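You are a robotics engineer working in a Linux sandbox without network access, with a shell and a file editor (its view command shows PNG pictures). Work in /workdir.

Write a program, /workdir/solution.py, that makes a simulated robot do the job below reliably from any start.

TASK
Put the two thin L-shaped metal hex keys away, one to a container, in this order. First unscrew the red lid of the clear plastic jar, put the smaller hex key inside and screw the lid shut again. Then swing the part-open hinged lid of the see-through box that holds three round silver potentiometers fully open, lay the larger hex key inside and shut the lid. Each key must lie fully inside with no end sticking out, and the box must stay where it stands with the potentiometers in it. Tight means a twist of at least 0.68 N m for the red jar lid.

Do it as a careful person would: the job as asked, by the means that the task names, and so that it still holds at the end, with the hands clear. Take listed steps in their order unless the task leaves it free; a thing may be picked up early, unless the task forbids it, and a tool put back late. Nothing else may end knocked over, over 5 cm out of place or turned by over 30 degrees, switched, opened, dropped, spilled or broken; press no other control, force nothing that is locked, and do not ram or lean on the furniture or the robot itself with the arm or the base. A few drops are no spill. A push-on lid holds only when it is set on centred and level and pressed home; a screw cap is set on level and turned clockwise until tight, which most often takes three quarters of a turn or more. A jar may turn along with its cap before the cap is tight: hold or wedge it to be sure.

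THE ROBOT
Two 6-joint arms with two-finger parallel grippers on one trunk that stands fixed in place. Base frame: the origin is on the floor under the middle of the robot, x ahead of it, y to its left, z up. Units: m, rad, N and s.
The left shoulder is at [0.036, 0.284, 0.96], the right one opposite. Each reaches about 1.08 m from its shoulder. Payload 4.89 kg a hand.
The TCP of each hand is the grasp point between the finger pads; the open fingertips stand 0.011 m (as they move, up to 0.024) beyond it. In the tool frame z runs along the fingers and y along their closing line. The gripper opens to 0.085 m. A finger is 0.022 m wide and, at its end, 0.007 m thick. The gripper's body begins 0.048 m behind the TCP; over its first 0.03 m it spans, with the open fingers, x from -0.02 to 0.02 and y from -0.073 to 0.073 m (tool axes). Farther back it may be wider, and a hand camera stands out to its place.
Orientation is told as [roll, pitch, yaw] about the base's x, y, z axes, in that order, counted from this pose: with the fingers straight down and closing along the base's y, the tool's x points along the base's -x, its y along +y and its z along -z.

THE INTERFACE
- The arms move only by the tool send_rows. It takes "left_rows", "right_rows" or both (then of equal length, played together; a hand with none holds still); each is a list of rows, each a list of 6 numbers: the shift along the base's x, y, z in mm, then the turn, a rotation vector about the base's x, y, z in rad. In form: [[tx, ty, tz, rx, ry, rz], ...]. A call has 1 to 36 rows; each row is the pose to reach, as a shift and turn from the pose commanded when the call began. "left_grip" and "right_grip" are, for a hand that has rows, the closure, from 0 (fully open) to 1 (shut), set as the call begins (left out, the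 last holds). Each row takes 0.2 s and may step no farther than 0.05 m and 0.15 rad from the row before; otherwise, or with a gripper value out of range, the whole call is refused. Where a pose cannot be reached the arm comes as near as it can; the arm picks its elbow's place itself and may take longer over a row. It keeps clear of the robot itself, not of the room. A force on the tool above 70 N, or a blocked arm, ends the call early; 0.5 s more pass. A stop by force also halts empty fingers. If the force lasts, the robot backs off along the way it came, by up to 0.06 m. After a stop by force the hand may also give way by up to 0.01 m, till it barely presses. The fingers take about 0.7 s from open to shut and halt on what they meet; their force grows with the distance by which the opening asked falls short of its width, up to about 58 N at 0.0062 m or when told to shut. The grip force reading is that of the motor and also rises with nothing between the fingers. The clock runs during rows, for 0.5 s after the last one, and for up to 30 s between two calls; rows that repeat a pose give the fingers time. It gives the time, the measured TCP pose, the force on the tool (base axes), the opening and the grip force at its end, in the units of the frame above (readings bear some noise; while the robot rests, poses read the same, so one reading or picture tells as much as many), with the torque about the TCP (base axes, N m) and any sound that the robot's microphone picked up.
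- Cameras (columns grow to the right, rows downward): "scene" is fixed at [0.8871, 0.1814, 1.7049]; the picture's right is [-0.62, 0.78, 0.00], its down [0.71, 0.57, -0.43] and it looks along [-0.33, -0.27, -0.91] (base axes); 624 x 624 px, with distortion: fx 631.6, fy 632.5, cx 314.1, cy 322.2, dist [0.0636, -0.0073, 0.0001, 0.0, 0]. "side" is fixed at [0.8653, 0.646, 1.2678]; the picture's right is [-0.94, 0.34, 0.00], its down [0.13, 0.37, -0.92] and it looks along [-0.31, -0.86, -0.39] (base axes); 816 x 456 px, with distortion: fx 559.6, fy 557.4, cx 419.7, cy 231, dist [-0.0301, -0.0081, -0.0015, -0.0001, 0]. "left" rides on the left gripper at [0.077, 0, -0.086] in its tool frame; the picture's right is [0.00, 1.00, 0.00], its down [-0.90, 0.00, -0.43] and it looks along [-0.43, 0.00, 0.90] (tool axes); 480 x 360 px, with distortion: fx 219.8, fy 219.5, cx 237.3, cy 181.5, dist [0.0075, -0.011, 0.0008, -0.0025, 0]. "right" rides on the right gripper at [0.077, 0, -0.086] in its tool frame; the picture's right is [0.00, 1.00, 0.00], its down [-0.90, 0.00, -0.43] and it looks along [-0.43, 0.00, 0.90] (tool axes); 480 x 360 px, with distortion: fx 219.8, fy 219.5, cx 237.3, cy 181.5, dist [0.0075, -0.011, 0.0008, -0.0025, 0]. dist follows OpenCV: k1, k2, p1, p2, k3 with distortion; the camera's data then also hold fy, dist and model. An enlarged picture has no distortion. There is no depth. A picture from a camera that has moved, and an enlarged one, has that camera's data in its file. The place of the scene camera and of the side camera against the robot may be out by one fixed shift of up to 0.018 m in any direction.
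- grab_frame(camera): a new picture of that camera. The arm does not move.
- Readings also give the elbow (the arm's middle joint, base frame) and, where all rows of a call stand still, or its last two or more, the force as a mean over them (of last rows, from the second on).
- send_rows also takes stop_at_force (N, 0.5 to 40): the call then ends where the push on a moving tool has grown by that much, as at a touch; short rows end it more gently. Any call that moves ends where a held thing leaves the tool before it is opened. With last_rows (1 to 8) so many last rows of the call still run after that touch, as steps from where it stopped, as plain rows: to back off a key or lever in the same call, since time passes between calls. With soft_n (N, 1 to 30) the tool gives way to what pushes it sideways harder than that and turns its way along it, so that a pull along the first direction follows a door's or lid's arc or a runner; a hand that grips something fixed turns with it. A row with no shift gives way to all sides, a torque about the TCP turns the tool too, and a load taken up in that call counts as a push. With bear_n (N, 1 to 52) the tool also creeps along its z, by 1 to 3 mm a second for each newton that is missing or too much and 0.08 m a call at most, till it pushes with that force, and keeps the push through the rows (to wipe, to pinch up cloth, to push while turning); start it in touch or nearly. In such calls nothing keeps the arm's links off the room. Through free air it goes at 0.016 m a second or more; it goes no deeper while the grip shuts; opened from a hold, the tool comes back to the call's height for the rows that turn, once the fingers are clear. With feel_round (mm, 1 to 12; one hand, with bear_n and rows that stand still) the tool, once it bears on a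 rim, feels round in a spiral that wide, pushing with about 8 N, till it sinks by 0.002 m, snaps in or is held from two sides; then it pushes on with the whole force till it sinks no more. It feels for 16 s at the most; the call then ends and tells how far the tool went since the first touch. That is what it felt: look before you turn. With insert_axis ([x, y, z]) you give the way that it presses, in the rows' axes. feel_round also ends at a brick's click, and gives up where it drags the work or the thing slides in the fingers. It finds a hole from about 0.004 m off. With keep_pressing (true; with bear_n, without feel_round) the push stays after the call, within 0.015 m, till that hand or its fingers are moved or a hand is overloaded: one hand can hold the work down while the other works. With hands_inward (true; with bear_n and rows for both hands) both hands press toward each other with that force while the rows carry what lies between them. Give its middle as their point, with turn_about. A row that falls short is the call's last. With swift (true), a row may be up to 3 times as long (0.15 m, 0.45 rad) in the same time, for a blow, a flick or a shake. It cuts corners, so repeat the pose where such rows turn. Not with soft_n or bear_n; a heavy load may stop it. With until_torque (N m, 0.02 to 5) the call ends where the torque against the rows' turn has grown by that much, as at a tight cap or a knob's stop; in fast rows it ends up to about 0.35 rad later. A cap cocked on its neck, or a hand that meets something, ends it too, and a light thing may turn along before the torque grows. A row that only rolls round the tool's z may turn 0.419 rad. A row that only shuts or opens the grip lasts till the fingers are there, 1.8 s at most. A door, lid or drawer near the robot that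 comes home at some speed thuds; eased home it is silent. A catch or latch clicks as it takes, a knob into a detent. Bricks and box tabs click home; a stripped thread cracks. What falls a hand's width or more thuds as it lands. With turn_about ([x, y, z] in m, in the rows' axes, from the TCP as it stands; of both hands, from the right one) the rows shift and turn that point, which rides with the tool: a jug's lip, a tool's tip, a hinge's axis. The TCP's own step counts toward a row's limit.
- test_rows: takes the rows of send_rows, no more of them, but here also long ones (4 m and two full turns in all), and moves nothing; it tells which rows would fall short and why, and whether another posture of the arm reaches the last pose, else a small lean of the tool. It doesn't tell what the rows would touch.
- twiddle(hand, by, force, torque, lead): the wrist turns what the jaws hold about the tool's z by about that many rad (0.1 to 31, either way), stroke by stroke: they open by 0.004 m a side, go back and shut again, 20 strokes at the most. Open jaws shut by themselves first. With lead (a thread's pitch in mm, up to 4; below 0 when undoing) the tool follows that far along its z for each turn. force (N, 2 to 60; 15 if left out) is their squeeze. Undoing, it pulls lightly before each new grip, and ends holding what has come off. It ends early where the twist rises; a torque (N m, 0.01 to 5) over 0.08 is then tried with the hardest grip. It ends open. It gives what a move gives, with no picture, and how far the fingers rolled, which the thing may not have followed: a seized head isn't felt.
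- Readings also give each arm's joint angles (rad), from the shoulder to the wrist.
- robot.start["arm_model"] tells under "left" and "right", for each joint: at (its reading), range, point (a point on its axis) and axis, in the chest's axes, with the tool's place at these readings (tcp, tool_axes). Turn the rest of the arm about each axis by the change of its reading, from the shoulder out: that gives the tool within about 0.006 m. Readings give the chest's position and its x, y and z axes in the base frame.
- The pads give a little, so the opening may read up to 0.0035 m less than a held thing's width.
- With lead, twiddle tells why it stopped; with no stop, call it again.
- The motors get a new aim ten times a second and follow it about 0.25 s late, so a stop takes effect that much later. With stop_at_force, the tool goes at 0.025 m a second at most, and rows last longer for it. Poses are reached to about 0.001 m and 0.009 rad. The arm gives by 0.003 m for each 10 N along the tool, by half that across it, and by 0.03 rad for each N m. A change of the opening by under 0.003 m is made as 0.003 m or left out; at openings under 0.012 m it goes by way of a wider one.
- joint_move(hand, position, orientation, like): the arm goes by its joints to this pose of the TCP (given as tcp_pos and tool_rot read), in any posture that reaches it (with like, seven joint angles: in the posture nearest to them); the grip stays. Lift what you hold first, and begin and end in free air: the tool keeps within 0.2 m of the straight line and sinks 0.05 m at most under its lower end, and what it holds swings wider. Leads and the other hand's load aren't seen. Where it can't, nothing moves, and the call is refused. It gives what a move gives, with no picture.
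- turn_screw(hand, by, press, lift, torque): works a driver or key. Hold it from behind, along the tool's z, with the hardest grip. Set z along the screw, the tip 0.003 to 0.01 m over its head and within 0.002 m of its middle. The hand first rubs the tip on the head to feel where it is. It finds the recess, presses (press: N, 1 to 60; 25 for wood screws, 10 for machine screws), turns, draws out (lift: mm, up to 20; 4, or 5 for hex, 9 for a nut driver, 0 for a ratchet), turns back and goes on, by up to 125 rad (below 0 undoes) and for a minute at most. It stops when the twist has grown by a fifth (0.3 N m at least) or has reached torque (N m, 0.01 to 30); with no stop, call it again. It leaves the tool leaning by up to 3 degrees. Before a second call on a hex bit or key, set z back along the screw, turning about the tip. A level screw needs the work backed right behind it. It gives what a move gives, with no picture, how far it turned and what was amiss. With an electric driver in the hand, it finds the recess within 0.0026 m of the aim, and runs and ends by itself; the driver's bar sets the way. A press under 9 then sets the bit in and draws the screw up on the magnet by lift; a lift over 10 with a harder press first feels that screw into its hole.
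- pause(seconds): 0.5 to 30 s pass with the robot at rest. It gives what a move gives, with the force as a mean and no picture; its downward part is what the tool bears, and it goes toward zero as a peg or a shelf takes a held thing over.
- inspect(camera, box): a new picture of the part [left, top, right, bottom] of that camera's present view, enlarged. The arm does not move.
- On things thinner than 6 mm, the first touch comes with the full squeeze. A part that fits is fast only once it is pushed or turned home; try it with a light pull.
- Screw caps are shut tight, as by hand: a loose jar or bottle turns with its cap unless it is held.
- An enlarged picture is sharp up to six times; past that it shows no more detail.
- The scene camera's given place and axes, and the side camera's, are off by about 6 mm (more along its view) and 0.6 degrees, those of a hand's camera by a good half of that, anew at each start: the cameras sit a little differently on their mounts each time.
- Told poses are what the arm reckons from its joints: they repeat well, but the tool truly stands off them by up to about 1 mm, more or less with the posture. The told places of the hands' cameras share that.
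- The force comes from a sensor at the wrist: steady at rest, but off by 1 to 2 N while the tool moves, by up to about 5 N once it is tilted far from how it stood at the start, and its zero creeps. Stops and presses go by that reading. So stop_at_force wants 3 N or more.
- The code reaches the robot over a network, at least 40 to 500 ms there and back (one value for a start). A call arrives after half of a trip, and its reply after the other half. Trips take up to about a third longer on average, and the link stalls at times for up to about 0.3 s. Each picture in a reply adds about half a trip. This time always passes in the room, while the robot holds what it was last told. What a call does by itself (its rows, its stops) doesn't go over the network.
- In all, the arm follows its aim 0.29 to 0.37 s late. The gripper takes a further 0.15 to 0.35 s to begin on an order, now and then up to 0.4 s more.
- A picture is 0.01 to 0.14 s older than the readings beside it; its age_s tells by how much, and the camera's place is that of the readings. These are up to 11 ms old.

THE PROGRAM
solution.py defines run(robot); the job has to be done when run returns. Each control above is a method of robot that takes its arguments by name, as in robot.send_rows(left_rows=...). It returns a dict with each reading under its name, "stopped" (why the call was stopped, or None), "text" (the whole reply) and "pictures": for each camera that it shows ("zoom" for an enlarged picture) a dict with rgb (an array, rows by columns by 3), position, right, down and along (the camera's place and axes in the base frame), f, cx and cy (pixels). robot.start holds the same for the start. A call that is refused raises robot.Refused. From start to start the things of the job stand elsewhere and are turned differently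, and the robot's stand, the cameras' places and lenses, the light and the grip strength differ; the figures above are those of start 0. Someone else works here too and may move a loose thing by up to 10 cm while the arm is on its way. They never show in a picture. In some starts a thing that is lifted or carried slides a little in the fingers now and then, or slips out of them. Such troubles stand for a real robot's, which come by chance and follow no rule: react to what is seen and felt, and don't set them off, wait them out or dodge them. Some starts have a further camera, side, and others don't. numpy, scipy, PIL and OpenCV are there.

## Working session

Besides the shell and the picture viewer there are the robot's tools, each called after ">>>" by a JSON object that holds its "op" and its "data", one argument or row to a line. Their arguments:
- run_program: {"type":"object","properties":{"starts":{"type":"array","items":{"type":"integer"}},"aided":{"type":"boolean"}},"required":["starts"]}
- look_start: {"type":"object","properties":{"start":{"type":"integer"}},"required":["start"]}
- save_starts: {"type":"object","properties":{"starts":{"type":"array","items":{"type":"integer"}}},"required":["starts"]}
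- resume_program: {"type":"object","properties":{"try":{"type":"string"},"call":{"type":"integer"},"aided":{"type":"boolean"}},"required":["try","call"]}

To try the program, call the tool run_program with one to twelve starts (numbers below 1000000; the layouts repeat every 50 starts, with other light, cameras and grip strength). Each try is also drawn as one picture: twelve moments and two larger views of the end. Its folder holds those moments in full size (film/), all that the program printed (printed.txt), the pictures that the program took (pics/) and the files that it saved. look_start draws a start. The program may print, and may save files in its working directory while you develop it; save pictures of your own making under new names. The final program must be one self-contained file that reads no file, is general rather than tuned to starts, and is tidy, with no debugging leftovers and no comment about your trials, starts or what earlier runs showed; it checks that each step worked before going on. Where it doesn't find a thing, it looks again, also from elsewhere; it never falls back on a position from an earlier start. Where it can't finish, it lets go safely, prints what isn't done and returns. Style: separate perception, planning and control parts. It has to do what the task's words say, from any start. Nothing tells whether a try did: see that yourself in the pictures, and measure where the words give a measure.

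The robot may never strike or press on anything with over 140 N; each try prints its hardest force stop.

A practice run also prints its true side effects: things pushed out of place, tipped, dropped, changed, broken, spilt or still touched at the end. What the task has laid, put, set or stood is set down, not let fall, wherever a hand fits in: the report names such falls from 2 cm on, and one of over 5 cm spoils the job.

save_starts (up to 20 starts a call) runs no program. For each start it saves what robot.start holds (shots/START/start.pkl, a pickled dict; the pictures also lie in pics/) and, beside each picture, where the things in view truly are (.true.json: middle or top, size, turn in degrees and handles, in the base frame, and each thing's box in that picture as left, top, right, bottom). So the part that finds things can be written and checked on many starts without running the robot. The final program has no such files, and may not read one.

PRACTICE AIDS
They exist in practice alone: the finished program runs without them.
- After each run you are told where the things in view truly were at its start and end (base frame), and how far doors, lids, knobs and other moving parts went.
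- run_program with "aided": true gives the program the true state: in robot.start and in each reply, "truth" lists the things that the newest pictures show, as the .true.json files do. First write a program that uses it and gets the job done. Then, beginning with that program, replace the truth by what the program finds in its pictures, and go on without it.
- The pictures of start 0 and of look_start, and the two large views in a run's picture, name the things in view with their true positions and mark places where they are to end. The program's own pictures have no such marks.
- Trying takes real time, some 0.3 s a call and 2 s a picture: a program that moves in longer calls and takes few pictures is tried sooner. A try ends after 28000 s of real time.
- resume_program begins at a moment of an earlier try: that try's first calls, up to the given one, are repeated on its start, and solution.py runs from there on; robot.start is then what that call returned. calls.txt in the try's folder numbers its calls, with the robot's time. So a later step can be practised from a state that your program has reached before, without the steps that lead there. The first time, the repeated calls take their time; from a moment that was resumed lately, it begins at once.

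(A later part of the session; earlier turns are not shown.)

```bash
cd /workdir; cat > dev/mont.py <<'E'
import sys,cv2,numpy as np
def mont(files,cols,out,scale=1.0,labels=None):
    ims=[cv2.imread(f) if isinstance(f,str) else f for f in files]
    ims=[cv2.resize(i,None,fx=scale,fy=scale,interpolation=cv2.INTER_AREA if scale<1 else cv2.INTER_CUBIC) for i in ims]
    h=max(i.shape[0] for i in ims); w=max(i.shape[1] for i in ims)
    rows=(len(ims)+cols-1)//cols
    M=np.zeros((rows*h,cols*w,3),np.uint8)
    for k,i in enumerate(ims):
        r,c=divmod(k,cols); M[r*h:r*h+i.shape[0],c*w:c*w+i.shape[1]]=i
        if labels: cv2.putText(M,str(labels[k]),(c*w+4,r*h+16),cv2.FONT_HERSHEY_SIMPLEX,0.55,(0,255,255),2)
    cv2.imwrite(out,M)
if __name__=='__main__':
    fs=sys.argv[4:]
    mont(fs,int(sys.argv[2]),sys.argv[1],float(sys.argv[3]),[f.split('/')[-1][:-4] for f in fs])
E
python3 -c "
import sys; sys.path.insert(0,'dev')
from mont import mont
mont([f'shots/{s}/pics/000_scene.png' for s in range(9)],3,'dev/m1.png',0.85,list(range(9)))
mont([f'shots/{s}/pics/000_side.png' for s in range(6)],2,'dev/m2.png',1,list(range(9)))
import pickle
for s in range(60):
    st=pickle.load(open(f'shots/{s}/start.pkl','rb'))
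    p=st['pictures']
    print(s,st['left_tcp_pos'],st['right_tcp_pos'],st['chest position'],p['scene']['position'],p['scene']['rgb'].shape,p['scene']['f'],p['side']['position'],p['left']['rgb'].shape,p['left']['f'],p['right']['f'])
"
```

```text
0 [0.5226, 0.2033, 1.1626] [0.583, -0.2496, 1.1642] [0.0001, -0.0001, 0.9599] [0.8871 0.1814 1.7049] (624, 624, 3) 631.6 [0.8653 0.646  1.2678] (360, 480, 3) 219.8 219.8
1 [0.372, 0.113, 1.2465] [0.5587, -0.368, 1.1841] [0.0, 0.0002, 0.9599] [ 0.5651 -0.1639  1.8891] (624, 624, 3) 842.1 [0.1523 0.5052 1.2995] (360, 480, 3) 219.8 219.8
2 [0.4585, 0.122, 1.1997] [0.4743, -0.2991, 1.2587] [0.0, 0.0, 0.9599] [0.5291 0.0282 1.809 ] (624, 624, 3) 766.0 [0.3977 0.6117 1.2423] (360, 480, 3) 219.8 219.8
3 [0.4554, 0.1336, 1.2296] [0.5108, -0.2309, 1.1856] [0.0001, -0.0, 0.96] [ 7.6870e-01 -8.0000e-04  1.8123e+00] (624, 624, 3) 692.7 [ 0.2105 -0.6188  1.262 ] (360, 480, 3) 219.8 219.8
4 [0.5698, 0.2526, 1.1838] [0.5239, -0.2013, 1.1626] [0.0, -0.0002, 0.9601] [0.9074 0.1383 1.7188] (624, 624, 3) 588.5 [ 0.1594 -0.5203  1.2318] (360, 480, 3) 219.8 219.8
5 [0.5022, 0.2481, 1.1964] [0.5321, -0.1762, 1.1715] [0.0001, -0.0, 0.96] [ 0.9607 -0.0113  1.7182] (624, 624, 3) 725.8 [ 0.2308 -0.4912  1.3139] (360, 480, 3) 219.8 219.8
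6 [0.4559, 0.1313, 1.2129] [0.5187, -0.2123, 1.2139] [0.0001, 0.0, 0.96] [ 0.8054 -0.0019  1.7661] (624, 624, 3) 811.5 [0.3172 0.6094 1.2025] (360, 480, 3) 219.8 219.8
7 [0.4406, 0.1754, 1.2428] [0.4967, -0.2605, 1.2421] [0.0, -0.0001, 0.9599] [0.8268 0.049  1.8249] (624, 624, 3) 642.1 [ 0.1526 -0.6759  1.2149] (360, 480, 3) 219.8 219.8
8 [0.4566, 0.1281, 1.2173] [0.5029, -0.2477, 1.2282] [0.0001, -0.0, 0.96] [ 0.7155 -0.1807  1.8523] (624, 624, 3) 599.2 [0.7022 0.6499 1.2879] (360, 480, 3) 219.8 219.8
9 [0.3739, 0.1008, 1.2602] [0.5216, -0.205, 1.1967] [-0.0001, 0.0, 0.9601] [ 0.7324 -0.0415  1.8628] (624, 624, 3) 604.8 [0.2003 0.5881 1.3459] (360, 480, 3) 219.8 219.8
10 [0.3672, 0.1244, 1.2503] [0.4295, -0.2002, 1.2466] [-0.0, 0.0001, 0.96] [0.4498 0.0228 1.8356] (624, 624, 3) 842.1 [0.6675 0.7738 1.2881] (360, 480, 3) 219.8 219.8
11 [0.3742, 0.103, 1.244] [0.5802, -0.3147, 1.1762] [0.0001, -0.0, 0.9601] [0.6051 0.2006 1.7706] (624, 624, 3) 743.2 [0.0216 0.8759 1.2112] (360, 480, 3) 219.8 219.8
12 [0.5249, 0.1969, 1.1716] [0.481, -0.2878, 1.2052] [-0.0, -0.0, 0.9601] [0.7607 0.0792 1.8117] (624, 624, 3) 557.6 [-0.0313 -0.8631  1.3882] (360, 480, 3) 219.8 219.8
13 [0.5142, 0.2235, 1.2099] [0.5043, -0.2447, 1.2274] [0.0001, 0.0001, 0.9597] [0.9135 0.1283 1.8044] (624, 624, 3) 644.4 [ 0.3304 -0.6626  1.2634] (360, 480, 3) 219.8 219.8
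14 [0.4612, 0.11, 1.2227] [0.5104, -0.2313, 1.2081] [0.0001, 0.0001, 0.96] [ 0.88   -0.2469  1.7711] (624, 624, 3) 572.8 [0.8922 0.6172 1.3198] (360, 480, 3) 219.8 219.8
15 [0.4989, 0.2553, 1.1915] [0.4368, -0.1852, 1.2443] [0.0, 0.0, 0.96] [ 0.8349 -0.0758  1.8391] (624, 624, 3) 647.7 [ 0.7752 -0.7247  1.2918] (360, 480, 3) 219.8 219.8
16 [0.5117, 0.2287, 1.2054] [0.4492, -0.153, 1.1981] [-0.0, -0.0001, 0.9598] [ 0.8742 -0.1043  1.7396] (624, 624, 3) 645.7 [1.0068 0.6508 1.2268] (360, 480, 3) 219.8 219.8
17 [0.4385, 0.1798, 1.257] [0.5148, -0.2222, 1.1742] [0.0, 0.0002, 0.9603] [0.8015 0.0324 1.8469] (624, 624, 3) 744.6 [1.0669 0.6589 1.3492] (360, 480, 3) 219.8 219.8
18 [0.5235, 0.2014, 1.1593] [0.4409, -0.175, 1.223] [-0.0001, 0.0001, 0.9602] [ 0.7393 -0.059   1.8002] (624, 624, 3) 610.4 [ 0.1371 -0.5246  1.2009] (360, 480, 3) 219.8 219.8
19 [0.4531, 0.1391, 1.2378] [0.58, -0.2028, 1.1589] [0.0001, 0.0002, 0.96] [0.9357 0.1641 1.7439] (624, 624, 3) 716.1 [0.263  0.6149 1.3242] (360, 480, 3) 219.8 219.8
20 [0.5382, 0.1565, 1.1674] [0.5261, -0.194, 1.1962] [0.0, 0.0, 0.9599] [ 0.7055 -0.1169  1.7352] (624, 624, 3) 807.9 [0.2463 0.556  1.2   ] (360, 480, 3) 219.8 219.8
21 [0.4667, 0.0854, 1.2015] [0.499, -0.2558, 1.1645] [-0.0001, -0.0002, 0.9599] [ 0.7948 -0.3435  1.7425] (624, 624, 3) 662.6 [ 0.7083 -0.8225  1.2796] (360, 480, 3) 219.8 219.8
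22 [0.4413, 0.1738, 1.2302] [0.5286, -0.1877, 1.1766] [-0.0, -0.0002, 0.9599] [ 0.6471 -0.0921  1.8256] (624, 624, 3) 664.1 [1.1705 0.5747 1.3068] (360, 480, 3) 219.8 219.8
23 [0.4299, 0.1982, 1.2407] [0.5017, -0.251, 1.1867] [-0.0003, -0.0001, 0.96] [ 0.681  -0.1056  1.8291] (624, 624, 3) 704.2 [ 0.3668 -0.6887  1.2208] (360, 480, 3) 219.8 219.8
24 [0.4582, 0.1236, 1.2164] [0.5586, -0.273, 1.1686] [0.0001, 0.0, 0.9599] [0.913  0.1217 1.7592] (624, 624, 3) 670.1 [0.1604 0.4835 1.1565] (360, 480, 3) 219.8 219.8
25 [0.461, 0.1131, 1.2202] [0.4269, -0.2046, 1.2607] [-0.0002, -0.0, 0.96] [ 0.7809 -0.3323  1.8101] (624, 624, 3) 613.9 [ 0.1275 -0.6294  1.3645] (360, 480, 3) 219.8 219.8
26 [0.5155, 0.221, 1.1585] [0.5204, -0.2086, 1.1884] [-0.0001, -0.0001, 0.96] [ 0.7423 -0.0193  1.7739] (624, 624, 3) 647.5 [0.8738 0.6672 1.3103] (360, 480, 3) 219.8 219.8
27 [0.5123, 0.2269, 1.2128] [0.5108, -0.2313, 1.1636] [0.0, 0.0, 0.9601] [0.5576 0.0634 1.7843] (624, 624, 3) 738.8 [0.9759 0.6544 1.3238] (360, 480, 3) 219.8 219.8
28 [0.4555, 0.132, 1.2274] [0.5117, -0.2283, 1.1683] [-0.0002, 0.0001, 0.9599] [ 0.8763 -0.0451  1.7799] (624, 624, 3) 617.5 [0.7724 0.7187 1.2943] (360, 480, 3) 219.8 219.8
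29 [0.459, 0.1175, 1.1741] [0.4934, -0.2663, 1.2128] [-0.0001, -0.0001, 0.96] [ 0.7594 -0.0523  1.7742] (624, 624, 3) 769.4 [ 0.1378 -0.5547  1.229 ] (360, 480, 3) 219.8 219.8
30 [0.4301, 0.1997, 1.2556] [0.5235, -0.2004, 1.1703] [-0.0001, -0.0002, 0.9599] [ 0.4011 -0.1031  1.7973] (624, 624, 3) 608.0 [ 0.1508 -0.5965  1.1942] (360, 480, 3) 219.8 219.8
31 [0.5349, 0.168, 1.1661] [0.5057, -0.2423, 1.1967] [0.0, 0.0, 0.96] [0.9071 0.0183 1.7256] (624, 624, 3) 753.9 [ 0.1819 -0.5364  1.2647] (360, 480, 3) 219.8 219.8
32 [0.5057, 0.2419, 1.1671] [0.4435, -0.1682, 1.2552] [0.0, 0.0, 0.96] [0.4981 0.1567 1.7918] (624, 624, 3) 633.7 [ 0.0954 -0.932   1.3126] (360, 480, 3) 219.8 219.8
33 [0.4562, 0.1286, 1.2145] [0.522, -0.2029, 1.2079] [0.0001, -0.0002, 0.9601] [0.7474 0.0346 1.7919] (624, 624, 3) 741.0 [1.0013 0.6684 1.1765] (360, 480, 3) 219.8 219.8
34 [0.5063, 0.2419, 1.2168] [0.5329, -0.1727, 1.1732] [-0.0001, -0.0001, 0.9599] [0.7581 0.0518 1.8094] (624, 624, 3) 606.2 [ 0.794  -0.7474  1.1951] (360, 480, 3) 219.8 219.8
35 [0.5172, 0.2169, 1.1608] [0.4974, -0.2582, 1.1637] [0.0, -0.0001, 0.96] [0.7238 0.0338 1.8111] (624, 624, 3) 599.5 [0.7659 0.7082 1.2967] (360, 480, 3) 219.8 219.8
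36 [0.5658, 0.2058, 1.174] [0.423, -0.2142, 1.2537] [0.0, 0.0, 0.9601] [0.4331 0.2017 1.7905] (624, 624, 3) 842.1 [0.8507 0.6901 1.3762] (360, 480, 3) 219.8 219.8
37 [0.4263, 0.2083, 1.2495] [0.5125, -0.227, 1.1933] [0.0, 0.0, 0.96] [0.9362 0.1586 1.7948] (624, 624, 3) 651.3 [1.2512 0.4722 1.3609] (360, 480, 3) 219.8 219.8
38 [0.4606, 0.1132, 1.2163] [0.4237, -0.2124, 1.2527] [0.0001, -0.0, 0.9602] [ 0.7398 -0.1104  1.8053] (624, 624, 3) 682.6 [ 0.1676 -0.5996  1.306 ] (360, 480, 3) 219.8 219.8
39 [0.5132, 0.2259, 1.1747] [0.5199, -0.2106, 1.2093] [0.0002, 0.0, 0.96] [ 0.8751 -0.1242  1.7339] (624, 624, 3) 670.0 [0.9736 0.9597 1.4672] (360, 480, 3) 219.8 219.8
40 [0.5098, 0.2338, 1.1834] [0.4807, -0.2887, 1.1912] [0.0, -0.0001, 0.9601] [0.8111 0.206  1.7858] (624, 624, 3) 591.2 [0.2418 0.9359 1.4604] (360, 480, 3) 219.8 219.8
41 [0.4451, 0.1637, 1.2285] [0.5077, -0.237, 1.2279] [-0.0, 0.0001, 0.9602] [0.8095 0.1254 1.7803] (624, 624, 3) 629.1 [0.286  0.6242 1.2023] (360, 480, 3) 219.8 219.8
42 [0.5198, 0.2102, 1.1989] [0.3806, -0.6062, 1.1895] [0.0001, -0.0001, 0.9598] [ 0.8011 -0.2846  1.9836] (624, 624, 3) 450.1 [0.241  0.6484 1.3549] (360, 480, 3) 219.8 219.8
43 [0.5712, 0.2705, 1.1917] [0.4479, -0.156, 1.203] [0.0001, -0.0001, 0.96] [0.5108 0.2208 1.7517] (624, 624, 3) 818.1 [ 0.8579 -0.6238  1.1767] (360, 480, 3) 219.8 219.8
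44 [0.4621, 0.1068, 1.2196] [0.5039, -0.2453, 1.1701] [0.0001, -0.0, 0.96] [ 0.7625 -0.1683  1.7501] (624, 624, 3) 619.6 [0.8689 0.5884 1.2959] (360, 480, 3) 219.8 219.8
45 [0.4455, 0.1631, 1.2195] [0.4873, -0.2772, 1.1954] [0.0001, 0.0001, 0.9601] [ 0.7462 -0.1077  1.7982] (624, 624, 3) 684.5 [0.7481 0.704  1.1696] (360, 480, 3) 219.8 219.8
46 [0.4592, 0.122, 1.1943] [0.4625, -0.3174, 1.2159] [-0.0002, 0.0, 0.9599] [ 0.4221 -0.2064  1.7693] (624, 624, 3) 558.3 [ 0.063  -0.585   1.1654] (360, 480, 3) 219.8 219.8
47 [0.4451, 0.1638, 1.2455] [0.5136, -0.2242, 1.1622] [0.0001, 0.0001, 0.9601] [ 0.7347 -0.1028  1.8323] (624, 624, 3) 636.2 [0.1876 0.5646 1.2096] (360, 480, 3) 219.8 219.8
48 [0.5214, 0.2059, 1.1748] [0.4283, -0.2031, 1.2572] [0.0001, 0.0, 0.9599] [ 0.8577 -0.2419  1.801 ] (624, 624, 3) 645.1 [0.7603 0.7842 1.1806] (360, 480, 3) 219.8 219.8
49 [0.5394, 0.1519, 1.1645] [0.5634, -0.243, 1.1806] [0.0, 0.0, 0.96] [ 0.6549 -0.1624  1.7981] (624, 624, 3) 613.4 [ 0.35   -0.7716  1.2099] (360, 480, 3) 219.8 219.8
50 [0.5313, 0.1819, 1.1706] [0.5262, -0.1921, 1.1741] [0.0002, -0.0, 0.96] [0.8042 0.2333 1.7066] (624, 624, 3) 671.8 [0.6685 0.696  1.222 ] (360, 480, 3) 219.8 219.8
51 [0.4633, 0.1005, 1.1599] [0.5161, -0.3227, 1.1575] [-0.0001, 0.0001, 0.9599] [8.1850e-01 1.7000e-03 1.7801e+00] (624, 624, 3) 699.1 [0.8348 0.6224 1.1842] (360, 480, 3) 219.8 219.8
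52 [0.5226, 0.2026, 1.1825] [0.417, -0.2258, 1.2633] [-0.0001, 0.0002, 0.9601] [ 0.6222 -0.118   1.8431] (624, 624, 3) 560.8 [ 0.2402 -0.6412  1.3528] (360, 480, 3) 219.8 219.8
53 [0.4549, 0.1328, 1.2191] [0.5092, -0.2344, 1.1906] [-0.0, -0.0001, 0.96] [ 0.766  -0.2271  1.7864] (624, 624, 3) 716.1 [ 0.8954 -0.7826  1.1594] (360, 480, 3) 219.8 219.8
54 [0.4485, 0.1551, 1.2093] [0.5214, -0.2056, 1.2047] [0.0, 0.0001, 0.96] [ 0.3619 -0.0939  1.7203] (624, 624, 3) 704.3 [0.9862 0.6119 1.157 ] (360, 480, 3) 219.8 219.8
55 [0.5277, 0.1882, 1.1842] [0.4313, -0.1959, 1.2414] [0.0001, -0.0001, 0.9601] [ 0.7695 -0.0704  1.8211] (624, 624, 3) 687.7 [0.12   0.9245 1.4032] (360, 480, 3) 219.8 219.8
56 [0.4402, 0.1767, 1.2551] [0.5672, -0.3357, 1.1883] [-0.0001, -0.0001, 0.96] [ 0.4373 -0.2727  1.8205] (624, 624, 3) 830.9 [1.0433 0.6213 1.2321] (360, 480, 3) 219.8 219.8
57 [0.4437, 0.167, 1.2301] [0.5938, -0.4062, 1.1679] [0.0, -0.0001, 0.9599] [ 0.7041 -0.299   1.8498] (624, 624, 3) 668.3 [ 0.822  -0.8849  1.3034] (360, 480, 3) 219.8 219.8
58 [0.5357, 0.1644, 1.1753] [0.5596, -0.3903, 1.19] [-0.0001, 0.0, 0.9601] [ 0.8475 -0.364   1.7751] (624, 624, 3) 616.9 [ 0.794  -0.8519  1.3039] (360, 480, 3) 219.8 219.8
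59 [0.431, 0.1978, 1.2359] [0.5127, -0.2256, 1.2219] [-0.0001, -0.0003, 0.9601] [ 0.7887 -0.022   1.842 ] (624, 624, 3) 694.8 [0.7319 0.7362 1.2932] (360, 480, 3) 219.8 219.8
```

View /workdir/dev/m1.png

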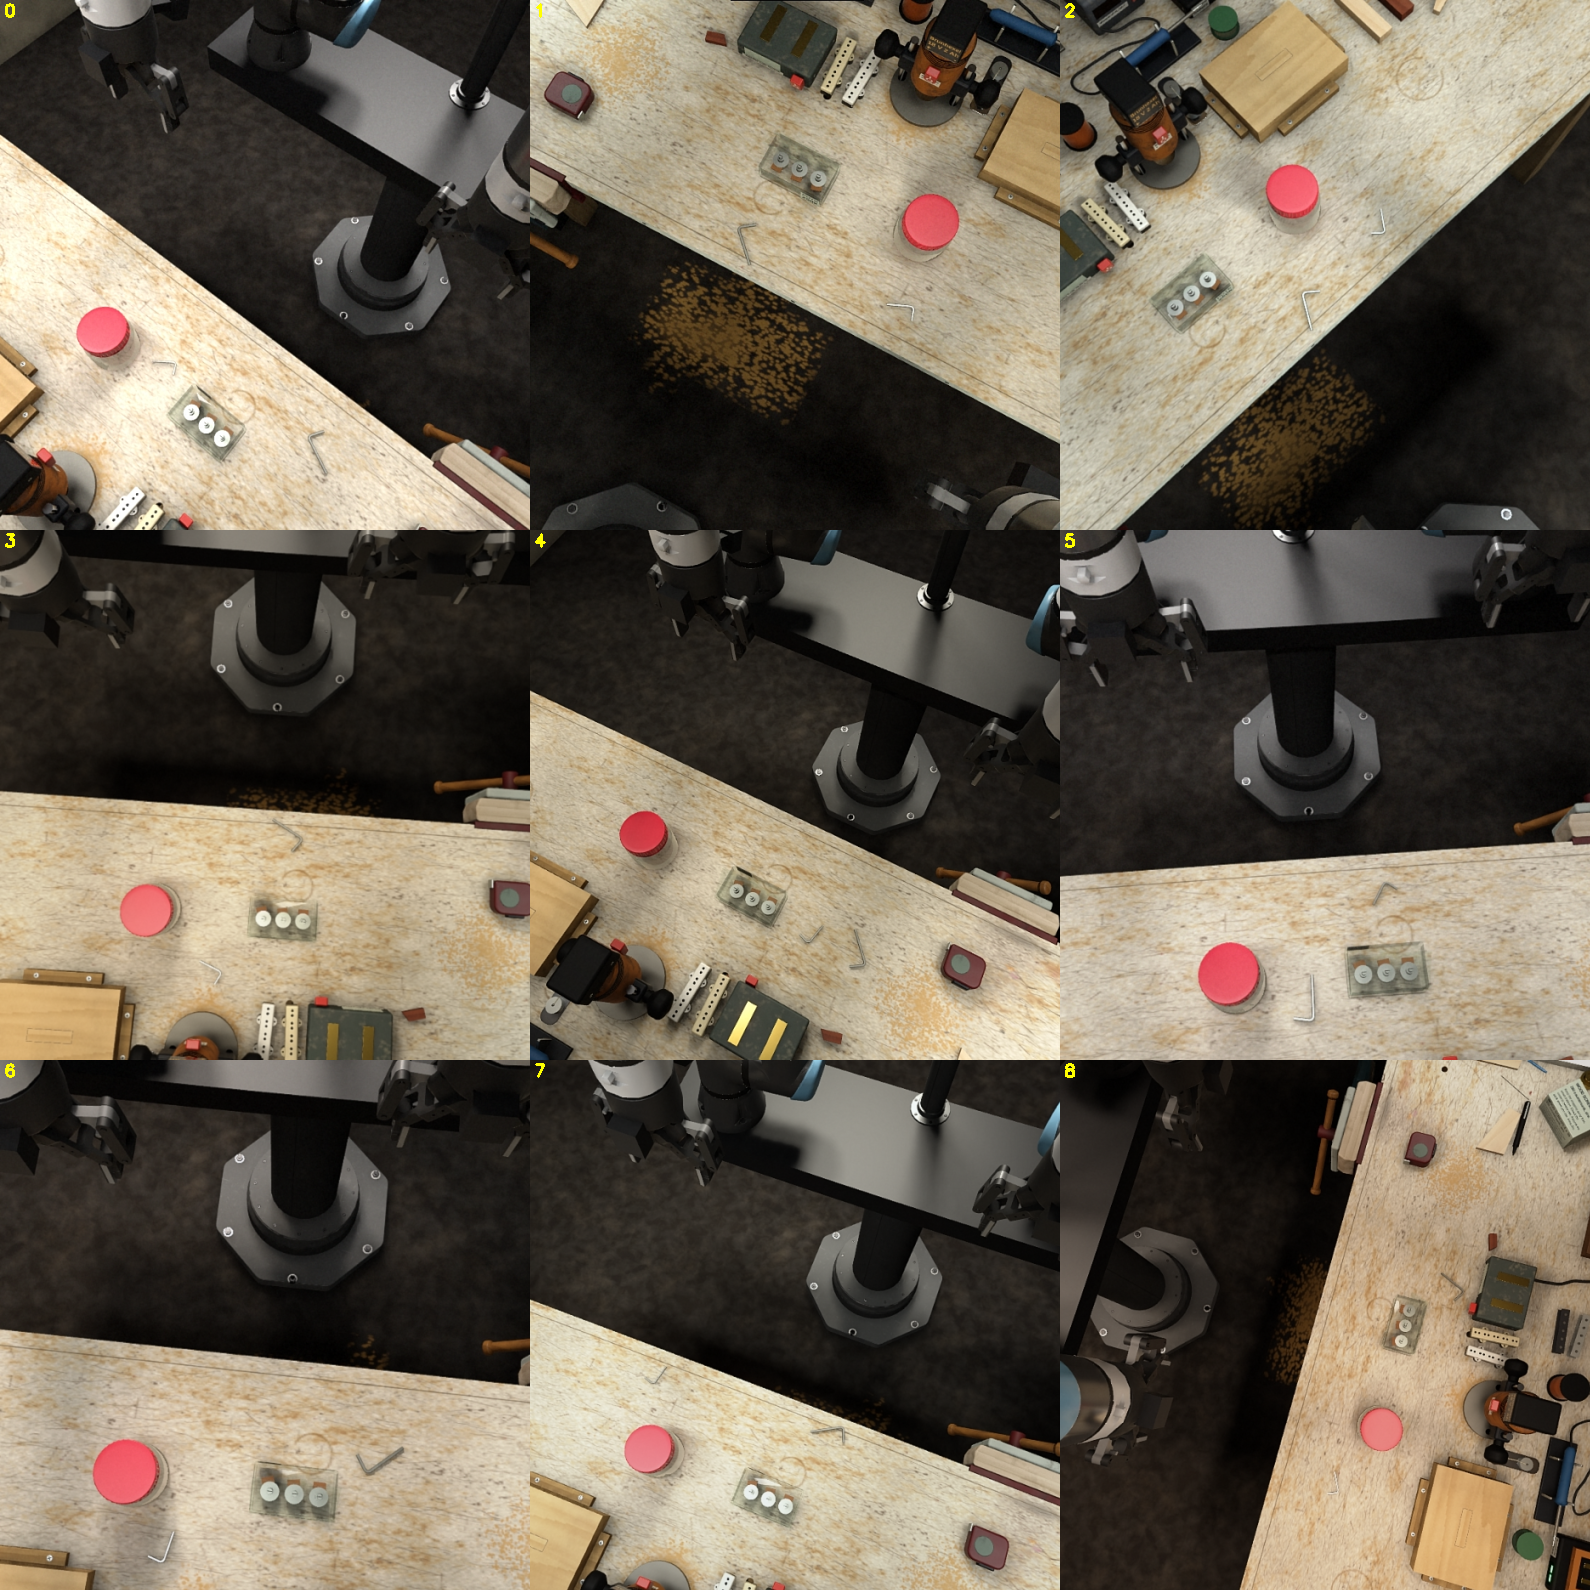

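View /workdir/dev/m2.png

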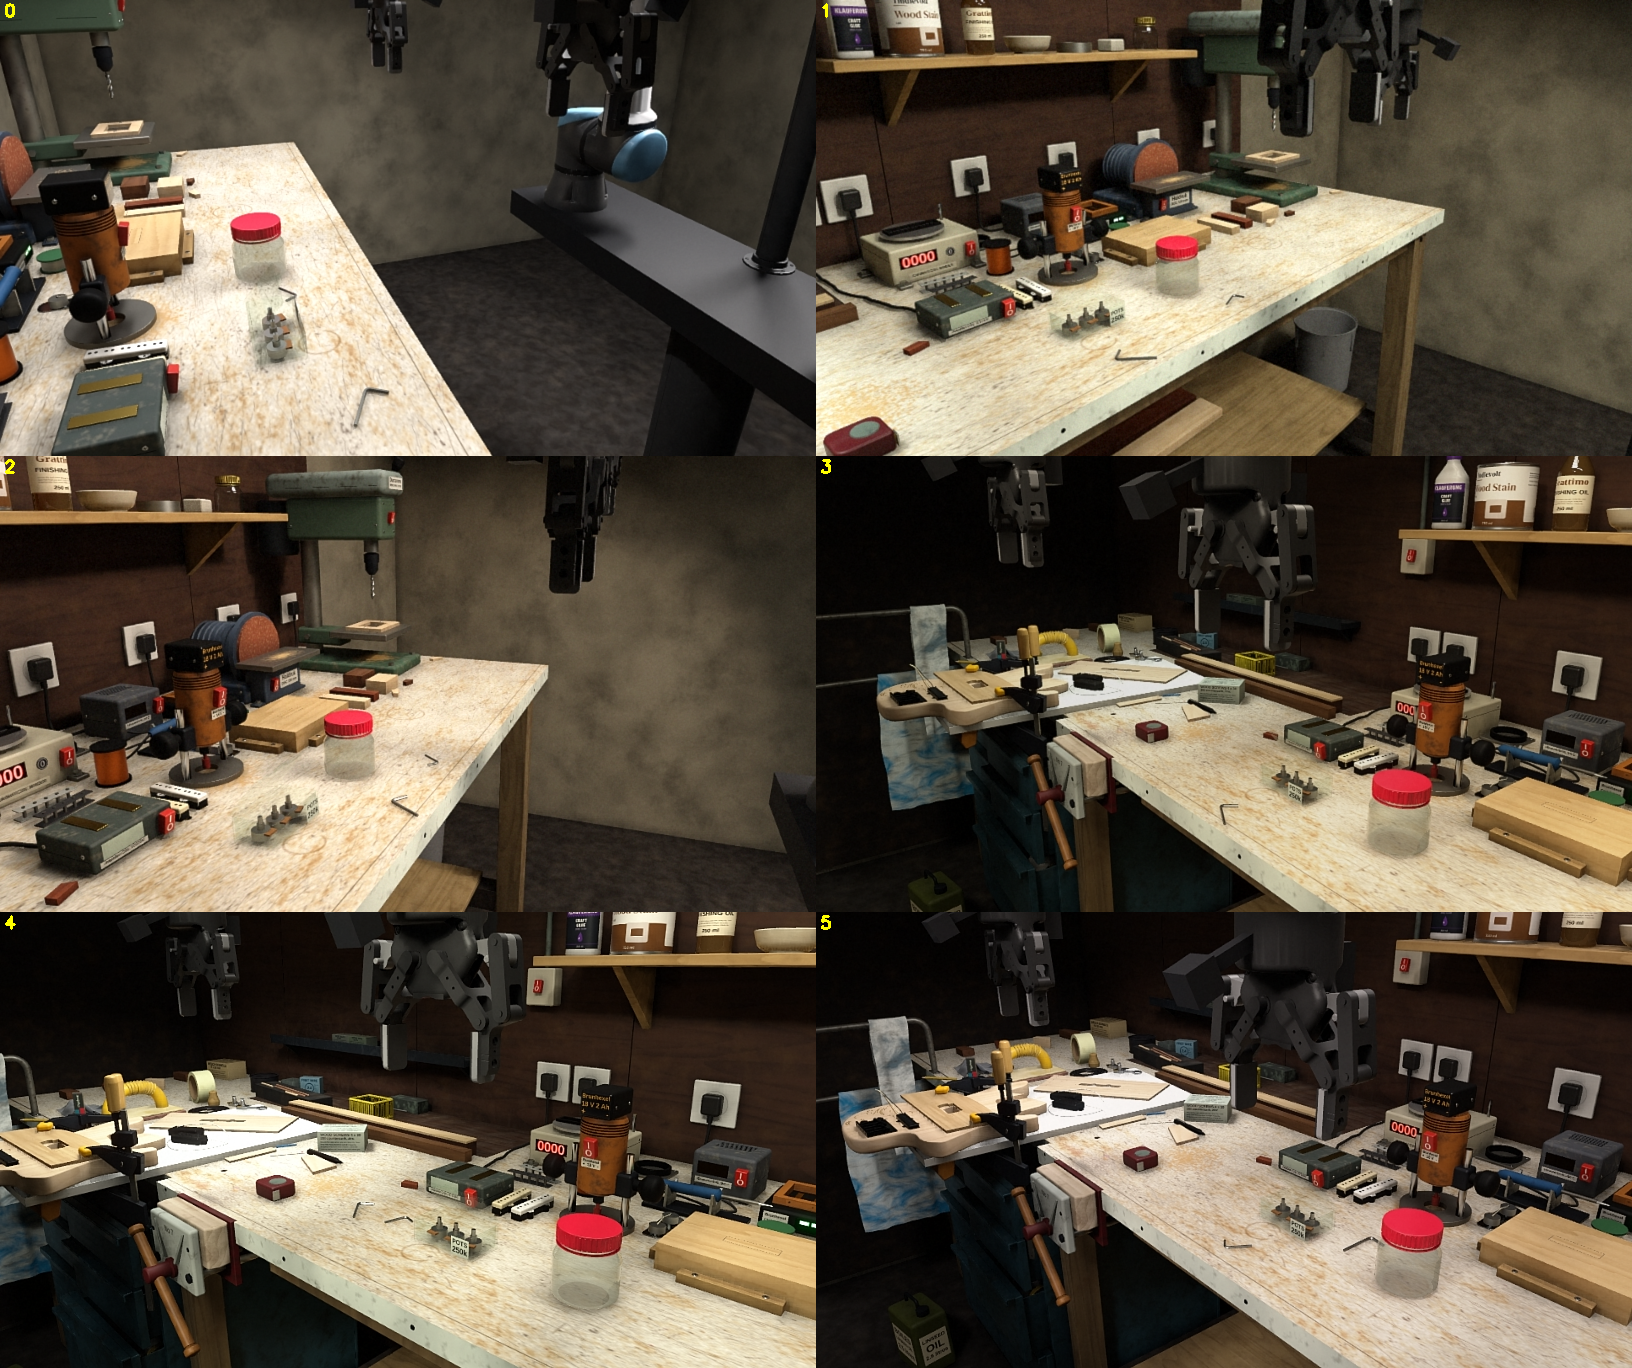

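```bash
cd /workdir; cat > dev/lib.py <<'E'
import math, pickle, time
import numpy as np, cv2
from scipy.spatial.transform import Rotation as Rot
np.set_printoptions(precision=4, suppress=True, linewidth=200)
R0=np.diag([-1.,1.,-1.])
def rpy2R(r): return Rot.from_euler('xyz',r).as_matrix()@R0
def R2rpy(R): return Rot.from_matrix(R@R0).as_euler('xyz')
def rv(v): return Rot.from_rotvec(v).as_matrix()
def Rz(a): return rv([0,0,a])
def Ry(a): return rv([0,a,0])
def Rx(a): return rv([a,0,0])
def logR(R): return Rot.from_matrix(R).as_rotvec()
D=math.radians
class Kin:
    def __init__(s,m,chest):
        idx=[0,1,3,4,5,6]
        s.q0=np.array(m['at'])[idx]; s.rng=np.array(m['range'])[idx]
        s.pt=np.array(m['point'])[idx]+chest; s.ax=np.array(m['axis'])[idx]
        s.ax/=np.linalg.norm(s.ax,axis=1)[:,None]
        s.p0=np.array(m['tcp'])+chest; s.R0=np.array(m['tool_axes']).T
    def fk(s,q):
        R=np.eye(3); t=np.zeros(3); P=[];A=[]
        for i in range(6):
            p=R@s.pt[i]+t; a=R@s.ax[i]; P.append(p); A.append(a)
            Q=cv2.Rodrigues(a*(q[i]-s.q0[i]))[0]
            R=Q@R; t=Q@(t-p)+p
        return R@s.p0+t,R@s.R0,np.array(P),np.array(A)
    def ik(s,p,R,q):
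        q=np.array(q,float)
        for it in range(80):
            pp,RR,P,A=s.fk(q)
            e=np.r_[p-pp,0.3*cv2.Rodrigues(R@RR.T)[0].ravel()]
            if np.linalg.norm(e)<1e-4: return q,True
            J=np.vstack([np.cross(A,pp-P).T,0.3*A.T])
            dq=J.T@np.linalg.solve(J@J.T+1e-4*np.eye(6),e)
            dq*=min(1,0.4/np.abs(dq).max())
            q=np.clip(q+dq,s.rng[:,0],s.rng[:,1])
        return q,False
class Bot:
    def __init__(s,robot):
        s.r=robot; s.last=robot.start; s.cmd={}; s.n=0
        s.truth={}
        s.upd(robot.start)
        for h in('left','right'): s.sync(h)
    def upd(s,o):
        s.last=o
        t=o.get('truth')
        if t:
            for x in (t['things'] if isinstance(t,dict) else t): s.truth[x['name']]=x
        return o
    def pos(s,h): return np.array(s.last[h+'_tcp_pos'])
    def rot(s,h): return rpy2R(s.last[h+'_tool_rot'])
    def q(s,h): return np.array(s.last[h+'_joint angles'])[[0,1,3,4,5,6]]
    def sync(s,h): s.cmd[h]=(s.pos(h),s.rot(h))
    def show(s,h,tag=''):
        o=s.last
        print(f"[{o['t']:.1f}] {tag} {h} p={s.pos(h)} rpy={np.degrees(o[h+'_tool_rot']).round(1)} F={o[h+'_force']} T={o[h+'_ft_torque']} w={o[h+'_width']} gf={o[h+'_grasp_force']} q={s.q(h)} stop={o['stopped']}")
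    def move(s,h,p=None,R=None,grip=None,step=0.04,astep=0.13,hold=0,tag='',**kw):
        p0,Ra=s.cmd[h]
        p=p0 if p is None else np.array(p,float); R=Ra if R is None else R
        d=p-p0; w=logR(R@Ra.T)
        n=max(1,int(math.ceil(max(np.linalg.norm(d)/step,np.linalg.norm(w)/astep))))
        k=0
        while k<n:
            m=min(36-hold,n-k)
            rows=[list(map(float,np.r_[d*1000*i/n,w*i/n])) for i in range(1,m+1)]
            k+=m
            if k==n: rows+=[rows[-1]]*hold
            a={h+'_rows':rows}
            if grip is not None: a[h+'_grip']=grip
            o=s.upd(s.r.send_rows(**a,**kw))
            if o['stopped']:
                s.sync(h); s.show(h,tag); return o
        s.cmd[h]=(p,R)
        if kw.get('bear_n') or kw.get('soft_n'): s.sync(h)
        s.show(h,tag)
        return o
    def grip(s,h,g,**kw): return s.move(h,grip=g,**kw)
    def pic(s,cam,name=None,box=None):
        o=s.upd(s.r.inspect(camera=cam,box=box) if box is not None else s.r.grab_frame(camera=cam))
        p=o['pictures']['zoom' if box is not None else cam]
        if name:
            cv2.imwrite(name+'.png',p['rgb'][:,:,::-1]); pickle.dump(p,open(name+'.pkl','wb'))
        return p
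    def zoom_at(s,cam,pt,half,name=None):
        p=s.r.start['pictures'][cam] if cam in('scene','side') and cam in s.r.start.get('pictures',{}) else s.pic(cam)
        u,v=project(p,np.array(pt)[None])[0]
        r=half*p['f']/np.linalg.norm(np.array(pt)-p['position'])
        H,W=p['rgb'].shape[:2]
        return s.pic(cam,name,[int(max(0,u-r)),int(max(0,v-r)),int(min(W,u+r)),int(min(H,v+r))])
def project(p,X):
    Rc=np.array([p['right'],p['down'],p['along']],float)
    Y=(np.asarray(X,float)-p['position'])@Rc.T
    x=Y[...,0]/Y[...,2]; y=Y[...,1]/Y[...,2]
    if p.get('dist') is not None:
        k1,k2,p1,p2,k3=p['dist']; r2=x*x+y*y; f=1+k1*r2+k2*r2*r2+k3*r2**3
        x,y=x*f+2*p1*x*y+p2*(r2+2*x*x),y*f+p1*(r2+2*y*y)+2*p2*x*y
    return np.stack([p['f']*x+p['cx'],p.get('fy',p['f'])*y+p['cy']],-1)
E
cat > dev/e1.py <<'E'
def run(robot):
    b=Bot(robot)
    print(robot.start.keys()); print(type(robot.start['truth']))
    T=b.truth
    box=np.array(T['clear parts box']['centre']); jar=np.array(T['plastic jar']['centre'])
    b.zoom_at('side',box+[0,0,0.02],0.08,'z_side_box')
    b.zoom_at('side',jar,0.07,'z_side_jar')
    b.zoom_at('scene',box,0.08,'z_scene_box')
    o=b.move('left',box+[-0.02,0,0.15],R0)
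    print(o.keys()); print(o['text']); print(o['pictures'].keys())
    b.pic('left','l_box0')
    p=b.zoom_at('left',box,0.075,'z_left_box0')
    print({k:(v if k!='rgb' else v.shape) for k,v in p.items()})
    print(b.last['text'])
    b.move('left',box+[-0.10,0,0.07],Ry(D(-25))@R0)
    b.pic('left','l_box1')
    b.zoom_at('left',box+[0,0,0.02],0.075,'z_left_box1')
    b.move('left',box+[-0.02,0,0.17],R0)
    b.move('left',box+[0,0.04,0.12],Rz(D(-90))@R0)
    b.pic('left','l_box2')
    b.zoom_at('left',box+[0,0,0.02],0.075,'z_left_box2')
    k=np.array(T['large hex key']['centre'])
    b.move('left',k+[0,0,0.15],R0)
    b.move('left',k+[0.0,0,0.06],R0)
    b.pic('left','l_key')
    b.zoom_at('left',k,0.05,'z_left_key')
    b.move('left',k+[-0.1,0.1,0.25],R0)
    k=np.array(T['small hex key']['centre'])
    b.move('right',k+[0.0,0,0.2],R0)
    b.move('right',k+[0.0,0,0.12],R0)
    b.pic('right','r_key')
    b.zoom_at('right',k,0.05,'z_right_key')
    b.move('right',jar+[0.0,0,0.12],R0)
    b.pic('right','r_jar')
    b.zoom_at('right',jar+[0,0,0.02],0.06,'z_right_jar')
E
cat dev/lib.py dev/e1.py > solution.py
```

```text
(no output)
```

>>> {"op": "run_program", "data": {
  "starts": [0],
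  "aided": true
}}

```text
start 0: the program ran to its end; ended at 27 s after 31 calls; force stops 0; side effects: none; picture: runs/004_start0/film.png
truly, at the start (base frame, m): plastic jar middle [0.82, -0.17, 0.903], turned -90.0 degrees; small hex key middle [0.792, -0.084, 0.862], turned 159.0 degrees; clear box lid middle [0.831, 0.03, 0.922], turned to 49.7 degrees (shut 0.0, open 120.0); large hex key middle [0.741, 0.186, 0.862], turned -84.0 degrees; clear parts box middle [0.82, 0.03, 0.878], turned -90.0 degrees; red jar lid middle [0.82, -0.17, 0.94], turned -90.0 degrees; tape hook middle [0.743, 0.352, 0.872], slid to -0.0 (shut 0.0, open 0.045); small tape measure middle [0.765, 0.384, 0.873], turned -90.0 degrees; vice jaw middle [0.621, 0.42, 0.812], slid to -0.0 (shut 0.0, open 0.1); potentiometer shaft middle [0.823, 0.062, 0.887], turned to -0.0 degrees (shut 0.0, open 300.0); volume potentiometer middle [0.82, 0.062, 0.873], turned -90.0 degrees; potentiometer shaft middle [0.823, 0.031, 0.887], turned to 0.0 degrees (shut 0.0, open 300.0); potentiometer shaft middle [0.823, 0.0, 0.887], turned to -0.0 degrees (shut 0.0, open 300.0)
truly, at the end (base frame, m): plastic jar middle [0.82, -0.17, 0.903], turned -90.0 degrees; small hex key middle [0.792, -0.084, 0.862], turned 159.0 degrees; clear box lid middle [0.831, 0.03, 0.922], turned to 49.7 degrees (shut 0.0, open 120.0); large hex key middle [0.741, 0.186, 0.862], turned -84.0 degrees; clear parts box middle [0.82, 0.03, 0.878], turned -90.0 degrees; red jar lid middle [0.82, -0.17, 0.94], turned -90.0 degrees; router switch middle [0.986, -0.08, 0.989], turned to -12.0 degrees (shut -12.0, open 12.0); potentiometer shaft middle [0.823, 0.0, 0.887], turned to -0.0 degrees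 (shut 0.0, open 300.0); router battery middle [1.025, -0.08, 1.05], turned -90.0 degrees; volume potentiometer middle [0.82, -0.001, 0.873], turned -74.0 degrees; router motor middle [1.025, -0.08, 0.961], slid to -0.0 (shut 0.0, open 0.022); potentiometer shaft middle [0.823, 0.031, 0.887], turned to 0.0 degrees (shut 0.0, open 300.0); volume potentiometer middle [0.82, 0.03, 0.873], turned -82.0 degrees; router bit middle [1.025, -0.08, 0.902], turned to -0.0 degrees (shut 0.0, open 360.0); beige wood middle [1.01, -0.276, 0.891], slid to 0.0 (shut 0.0, open 0.012); beige wood middle [1.01, -0.292, 0.891], slid to 0.0 (shut 0.0, open 0.012)
truly, parts that move: clear box lid turns from 0 (shut) to 120 (open) degrees: 49.7 at the start, 49.7 to 49.7 on the way, 49.7 at the end; tape hook slides from 0 (shut) to 45 (open) mm: -0 at the start, -0 to -0 on the way, -0 at the end; vice jaw slides from 0 (shut) to 100 (open) mm: -0 at the start, -0 to -0 on the way, -0 at the end; potentiometer shaft turns from 0 (shut) to 300 (open) degrees: -0 at the start, -0 to -0 on the way, -0 at the end; potentiometer shaft turns from 0 (shut) to 300 (open) degrees: 0 at the start, 0 to 0 on the way, 0 at the end; potentiometer shaft turns from 0 (shut) to 300 (open) degrees: -0 at the start, -0 to -0 on the way, -0 at the end; tester switch turns from -12 (shut) to 12 (open) degrees: -12 at the start, -12 to -12 on the way, -12 at the end; router switch turns from -12 (shut) to 12 (open) degrees: -12 at the start, -12 to -12 on the way, -12 at the end
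]
left_force: [0.0, -0.2, 0.0]
left_ft_torque: [0.02, 0.01, 0.02]
left_width: 0.085
left_grasp_force: 0.1
left_joint angles: [0.325, 0.915, 0.0, 0.525, 1.438, 1.571, 0.326]
left_elbow: [0.377, 0.3059, 1.2191]
right_tcp_pos: [0.5829, -0.2496, 1.1642]
right_tool_rot: [0.0, 0.0, 0.0]
right_force: [0.7, 0.6, -0.1]
right_ft_torque: [-0.1, 0.1, 0.01]
right_width: 0.085
right_grasp_force: 0.0
right_joint angles: [0.07, 0.099, 0.0, 1.41, 1.511, 1.571, 0.07]
right_elbow: [0.1019, -0.4099, 1.383]
left joints allow a turn about the tool's z of: [3.316, -2.618]
chest position: [0.0001, -0.0002, 0.9599]
chest axes: [[1.0, -0.0001, 0.0], [0.0001, 1.0, 0.0001], [0.0, -0.0001, 1.0]]
dict_keys([])
{'position': array([0.7227, 0.031 , 1.1139]), 'right': array([-0.0032,  1.    ,  0.0003]), 'down': array([0.9024, 0.0027, 0.431 ]), 'along': array([ 0.431 ,  0.0017, -0.9024]), 'f': 604.4, 'cx': 244.4, 'cy': 213.7, 'age_s': 0.088, 'rgb': (358, 480, 3)}
2.75 times; it has an f, cx and cy of its own
[5.6]  left p=[0.7199 0.0304 0.9479] rpy=[  0.1 -25.    0. ] F=[-1.6, -1.3, -1.3] T=[0.18, -0.26, 0.1] w=0.085 gf=0.1 q=[0.414 0.576 1.496 2.475 1.744 0.379] stop=None
[8.2]  left p=[0.8005 0.0302 1.0479] rpy=[0.1 0.  0.1] F=[-0.6, -0.2, -0.2] T=[0.03, -0.06, 0.02] w=0.085 gf=0.0 q=[0.325 0.934 0.438 1.372 1.573 0.326] stop=None
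[11.6]  left p=[0.8207 0.07   0.9982] rpy=[ -0.1  -0.3 -90.1] F=[-0.3, -0.2, 0.6] T=[0.04, -0.02, 0.02] w=0.085 gf=0.1 q=[ 0.269  0.906  0.618  1.525  1.566 -1.304] stop=None
[15.7]  left p=[0.7411 0.1858 1.0118] rpy=[-0.2 -0.2  0.2] F=[0.2, -0.3, -0.1] T=[0.06, 0.04, 0.01] w=0.085 gf=0.0 q=[0.143 0.546 1.203 1.754 1.569 0.147] stop=None
[17.1]  left p=[0.7412 0.1862 0.922 ] rpy=[-0.1  0.1  0.1] F=[-0.2, -0.6, 0.2] T=[0.1, -0.01, 0.03] w=0.085 gf=0.0 q=[0.143 0.609 1.339 1.946 1.569 0.145] stop=None
[19.9]  left p=[0.6412 0.2863 1.1121] rpy=[-0.2 -0.1  0.1] F=[-0.5, -0.2, -0.3] T=[0.04, -0.08, 0.02] w=0.085 gf=0.0 q=[-0.002  0.211  1.415  1.628  1.567  0.   ] stop=None
[22.3]  right p=[ 0.7915 -0.0838  1.0621] rpy=[-0.1  0.1 -0.1] F=[0.9, 0.6, 0.0] T=[-0.09, 0.11, 0.02] w=0.085 gf=0.1 q=[0.264 0.803 0.642 1.442 1.571 0.265] stop=None
[23.7]  right p=[ 0.7925 -0.0836  0.9823] rpy=[ 0.   0.1 -0.1] F=[1.3, 0.0, 0.6] T=[-0.04, 0.17, 0.02] w=0.085 gf=0.1 q=[0.264 0.798 0.855 1.653 1.571 0.264] stop=None
[25.8]  right p=[ 0.8201 -0.1696  1.0233] rpy=[0.1 0.  0. ] F=[0.8, 0.4, -0.4] T=[-0.11, 0.15, 0.02] w=0.085 gf=0.0 q=[0.148 0.773 0.792 1.567 1.569 0.15 ] stop=None
```

```bash
cd /workdir; ls runs/004_start0 runs/004_start0/*/; head -30 runs/004_start0/printed.txt; cat runs/004_start0/calls.txt; cd runs/004_start0; python3 ../../dev/mont.py ../../dev/m1.png 3 1 z_*.png
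```

```text
runs/004_start0:
calls.txt
film
film.png
l_box0.pkl
l_box0.png
l_box1.pkl
l_box1.png
l_box2.pkl
l_box2.png
l_key.pkl
l_key.png
pics
printed.txt
r_jar.pkl
r_jar.png
r_key.pkl
r_key.png
solution.py
z_left_box0.pkl
z_left_box0.png
z_left_box1.pkl
z_left_box1.png
z_left_box2.pkl
z_left_box2.png
z_left_key.pkl
z_left_key.png
z_right_jar.pkl
z_right_jar.png
z_right_key.pkl
z_right_key.png
z_scene_box.pkl
z_scene_box.png
z_side_box.pkl
z_side_box.png
z_side_jar.pkl
z_side_jar.png

runs/004_start0/film/:
00_0s.png
01_0s.png
02_6s.png
03_6s.png
04_12s.png
05_12s.png
06_17s.png
07_17s.png
08_22s.png
09_22s.png
10_27s.png
11_27s.png

runs/004_start0/pics/:
000_left.json
000_left.png
000_right.json
000_right.png
000_scene.json
000_scene.png
000_side.json
000_side.png
001_zoom.json
001_zoom.png
002_zoom.json
002_zoom.png
003_zoom.json
003_zoom.png
005_left.json
005_left.png
006_left.json
006_left.png
007_zoom.json
007_zoom.png
010_left.json
010_left.png
011_left.json
011_left.png
012_zoom.json
012_zoom.png
016_left.json
016_left.png
017_left.json
017_left.png
018_zoom.json
018_zoom.png
022_left.json
022_left.png
023_left.json
023_left.png
024_zoom.json
024_zoom.png
029_right.json
029_right.png
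030_right.json
030_right.png
031_zoom.json
031_zoom.png
033_right.json
033_right.png
034_right.json
034_right.png
035_zoom.json
035_zoom.png
dict_keys(['stopped', 'text', 't', 'left_tcp_pos', 'left_tool_rot', 'left_force', 'left_ft_torque', 'left_width', 'left_grasp_force', 'left_joint angles', 'left_elbow', 'right_tcp_pos', 'right_tool_rot', 'right_force', 'right_ft_torque', 'right_width', 'right_grasp_force', 'right_joint angles', 'right_elbow', 'chest position', 'chest axes', 'truth', 'pictures', 'arm_model'])
<class 'list'>
[3.3]  left p=[0.7992 0.0304 1.0279] rpy=[0.1 0.1 0.1] F=[0.0, -0.2, 0.0] T=[0.02, 0.01, 0.02] w=0.085 gf=0.1 q=[0.325 0.915 0.525 1.438 1.571 0.326] stop=None
dict_keys(['stopped', 'text', 't', 'left_tcp_pos', 'left_tool_rot', 'left_force', 'left_ft_torque', 'left_width', 'left_grasp_force', 'left_joint angles', 'left_elbow', 'right_tcp_pos', 'right_tool_rot', 'right_force', 'right_ft_torque', 'right_width', 'right_grasp_force', 'right_joint angles', 'right_elbow', "left joints allow a turn about the tool's z of", 'chest position', 'chest axes', 'truth', 'pictures'])
t: 3.3
left_tcp_pos: [0.7992, 0.0304, 1.0279]
left_tool_rot: [0.002, 0.002, 0.002]
left_force: [0.0, -0.2, 0.0]
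left_ft_torque: [0.02, 0.01, 0.02]
left_width: 0.085
left_grasp_force: 0.1
left_joint angles: [0.325, 0.915, 0.0, 0.525, 1.438, 1.571, 0.326]
left_elbow: [0.377, 0.3059, 1.2191]
right_tcp_pos: [0.5829, -0.2496, 1.1642]
right_tool_rot: [0.0, 0.0, 0.0]
right_force: [0.7, 0.6, -0.1]
right_ft_torque: [-0.1, 0.1, 0.01]
right_width: 0.085
right_grasp_force: 0.0
right_joint angles: [0.07, 0.099, 0.0, 1.41, 1.511, 1.571, 0.07]
right_elbow: [0.1019, -0.4099, 1.383]
left joints allow a turn about the tool's z of: [3.316, -2.618]
chest position: [0.0001, -0.0002, 0.9599]
chest axes: [[1.0, -0.0001, 0.0], [0.0001, 1.0, 0.0001], [0.0, -0.0001, 1.0]]
dict_keys([])
{'position': array([0.7227, 0.031 , 1.1139]), 'right': array([-0.0032,  1.    ,  0.0003]), 'down': array([0.9024, 0.0027, 0.431 ]), 'along': array([ 0.431 ,  0.0017, -0.9024]), 'f': 604.4, 'cx': 244.4, 'cy': 213.7, 'age_s': 0.088, 'rgb': (358, 480, 3)}
2.75 times; it has an f, cx and cy of its own
[5.6]  left p=[0.7199 0.0304 0.9479] rpy=[  0.1 -25.    0. ] F=[-1.6, -1.3, -1.3] T=[0.18, -0.26, 0.1] w=0.085 gf=0.1 q=[0.414 0.576 1.496 2.475 1.744 0.379] stop=None
[8.2]  left p=[0.8005 0.0302 1.0479] rpy=[0.1 0.  0.1] F=[-0.6, -0.2, -0.2] T=[0.03, -0.06, 0.02] w=0.085 gf=0.0 q=[0.325 0.934 0.438 1.372 1.573 0.326] stop=None
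[11.6]  left p=[0.8207 0.07   0.9982] rpy=[ -0.1  -0.3 -90.1] F=[-0.3, -0.2, 0.6] T=[0.04, -0.02, 0.02] w=0.085 gf=0.1 q=[ 0.269  0.906  0.618  1.525  1.566 -1.304] stop=None
1 0.1 s inspect
2 0.4 s inspect
3 0.6 s inspect
4 3.3 s send_rows
5 3.5 s grab_frame
6 3.7 s grab_frame
7 4.0 s inspect
8 5.6 s send_rows
9 5.8 s grab_frame
10 6.0 s grab_frame
11 6.3 s inspect
12 8.2 s send_rows
13 11.6 s send_rows
14 11.7 s grab_frame
15 12.0 s grab_frame
16 12.2 s inspect
17 15.7 s send_rows
18 17.1 s send_rows
19 17.3 s grab_frame
20 17.5 s grab_frame
21 17.8 s inspect
22 19.9 s send_rows
23 22.3 s send_rows
24 23.7 s send_rows
25 23.8 s grab_frame
26 24.1 s grab_frame
27 24.3 s inspect
28 25.8 s send_rows
29 25.9 s grab_frame
30 26.2 s grab_frame
31 26.4 s inspect
```

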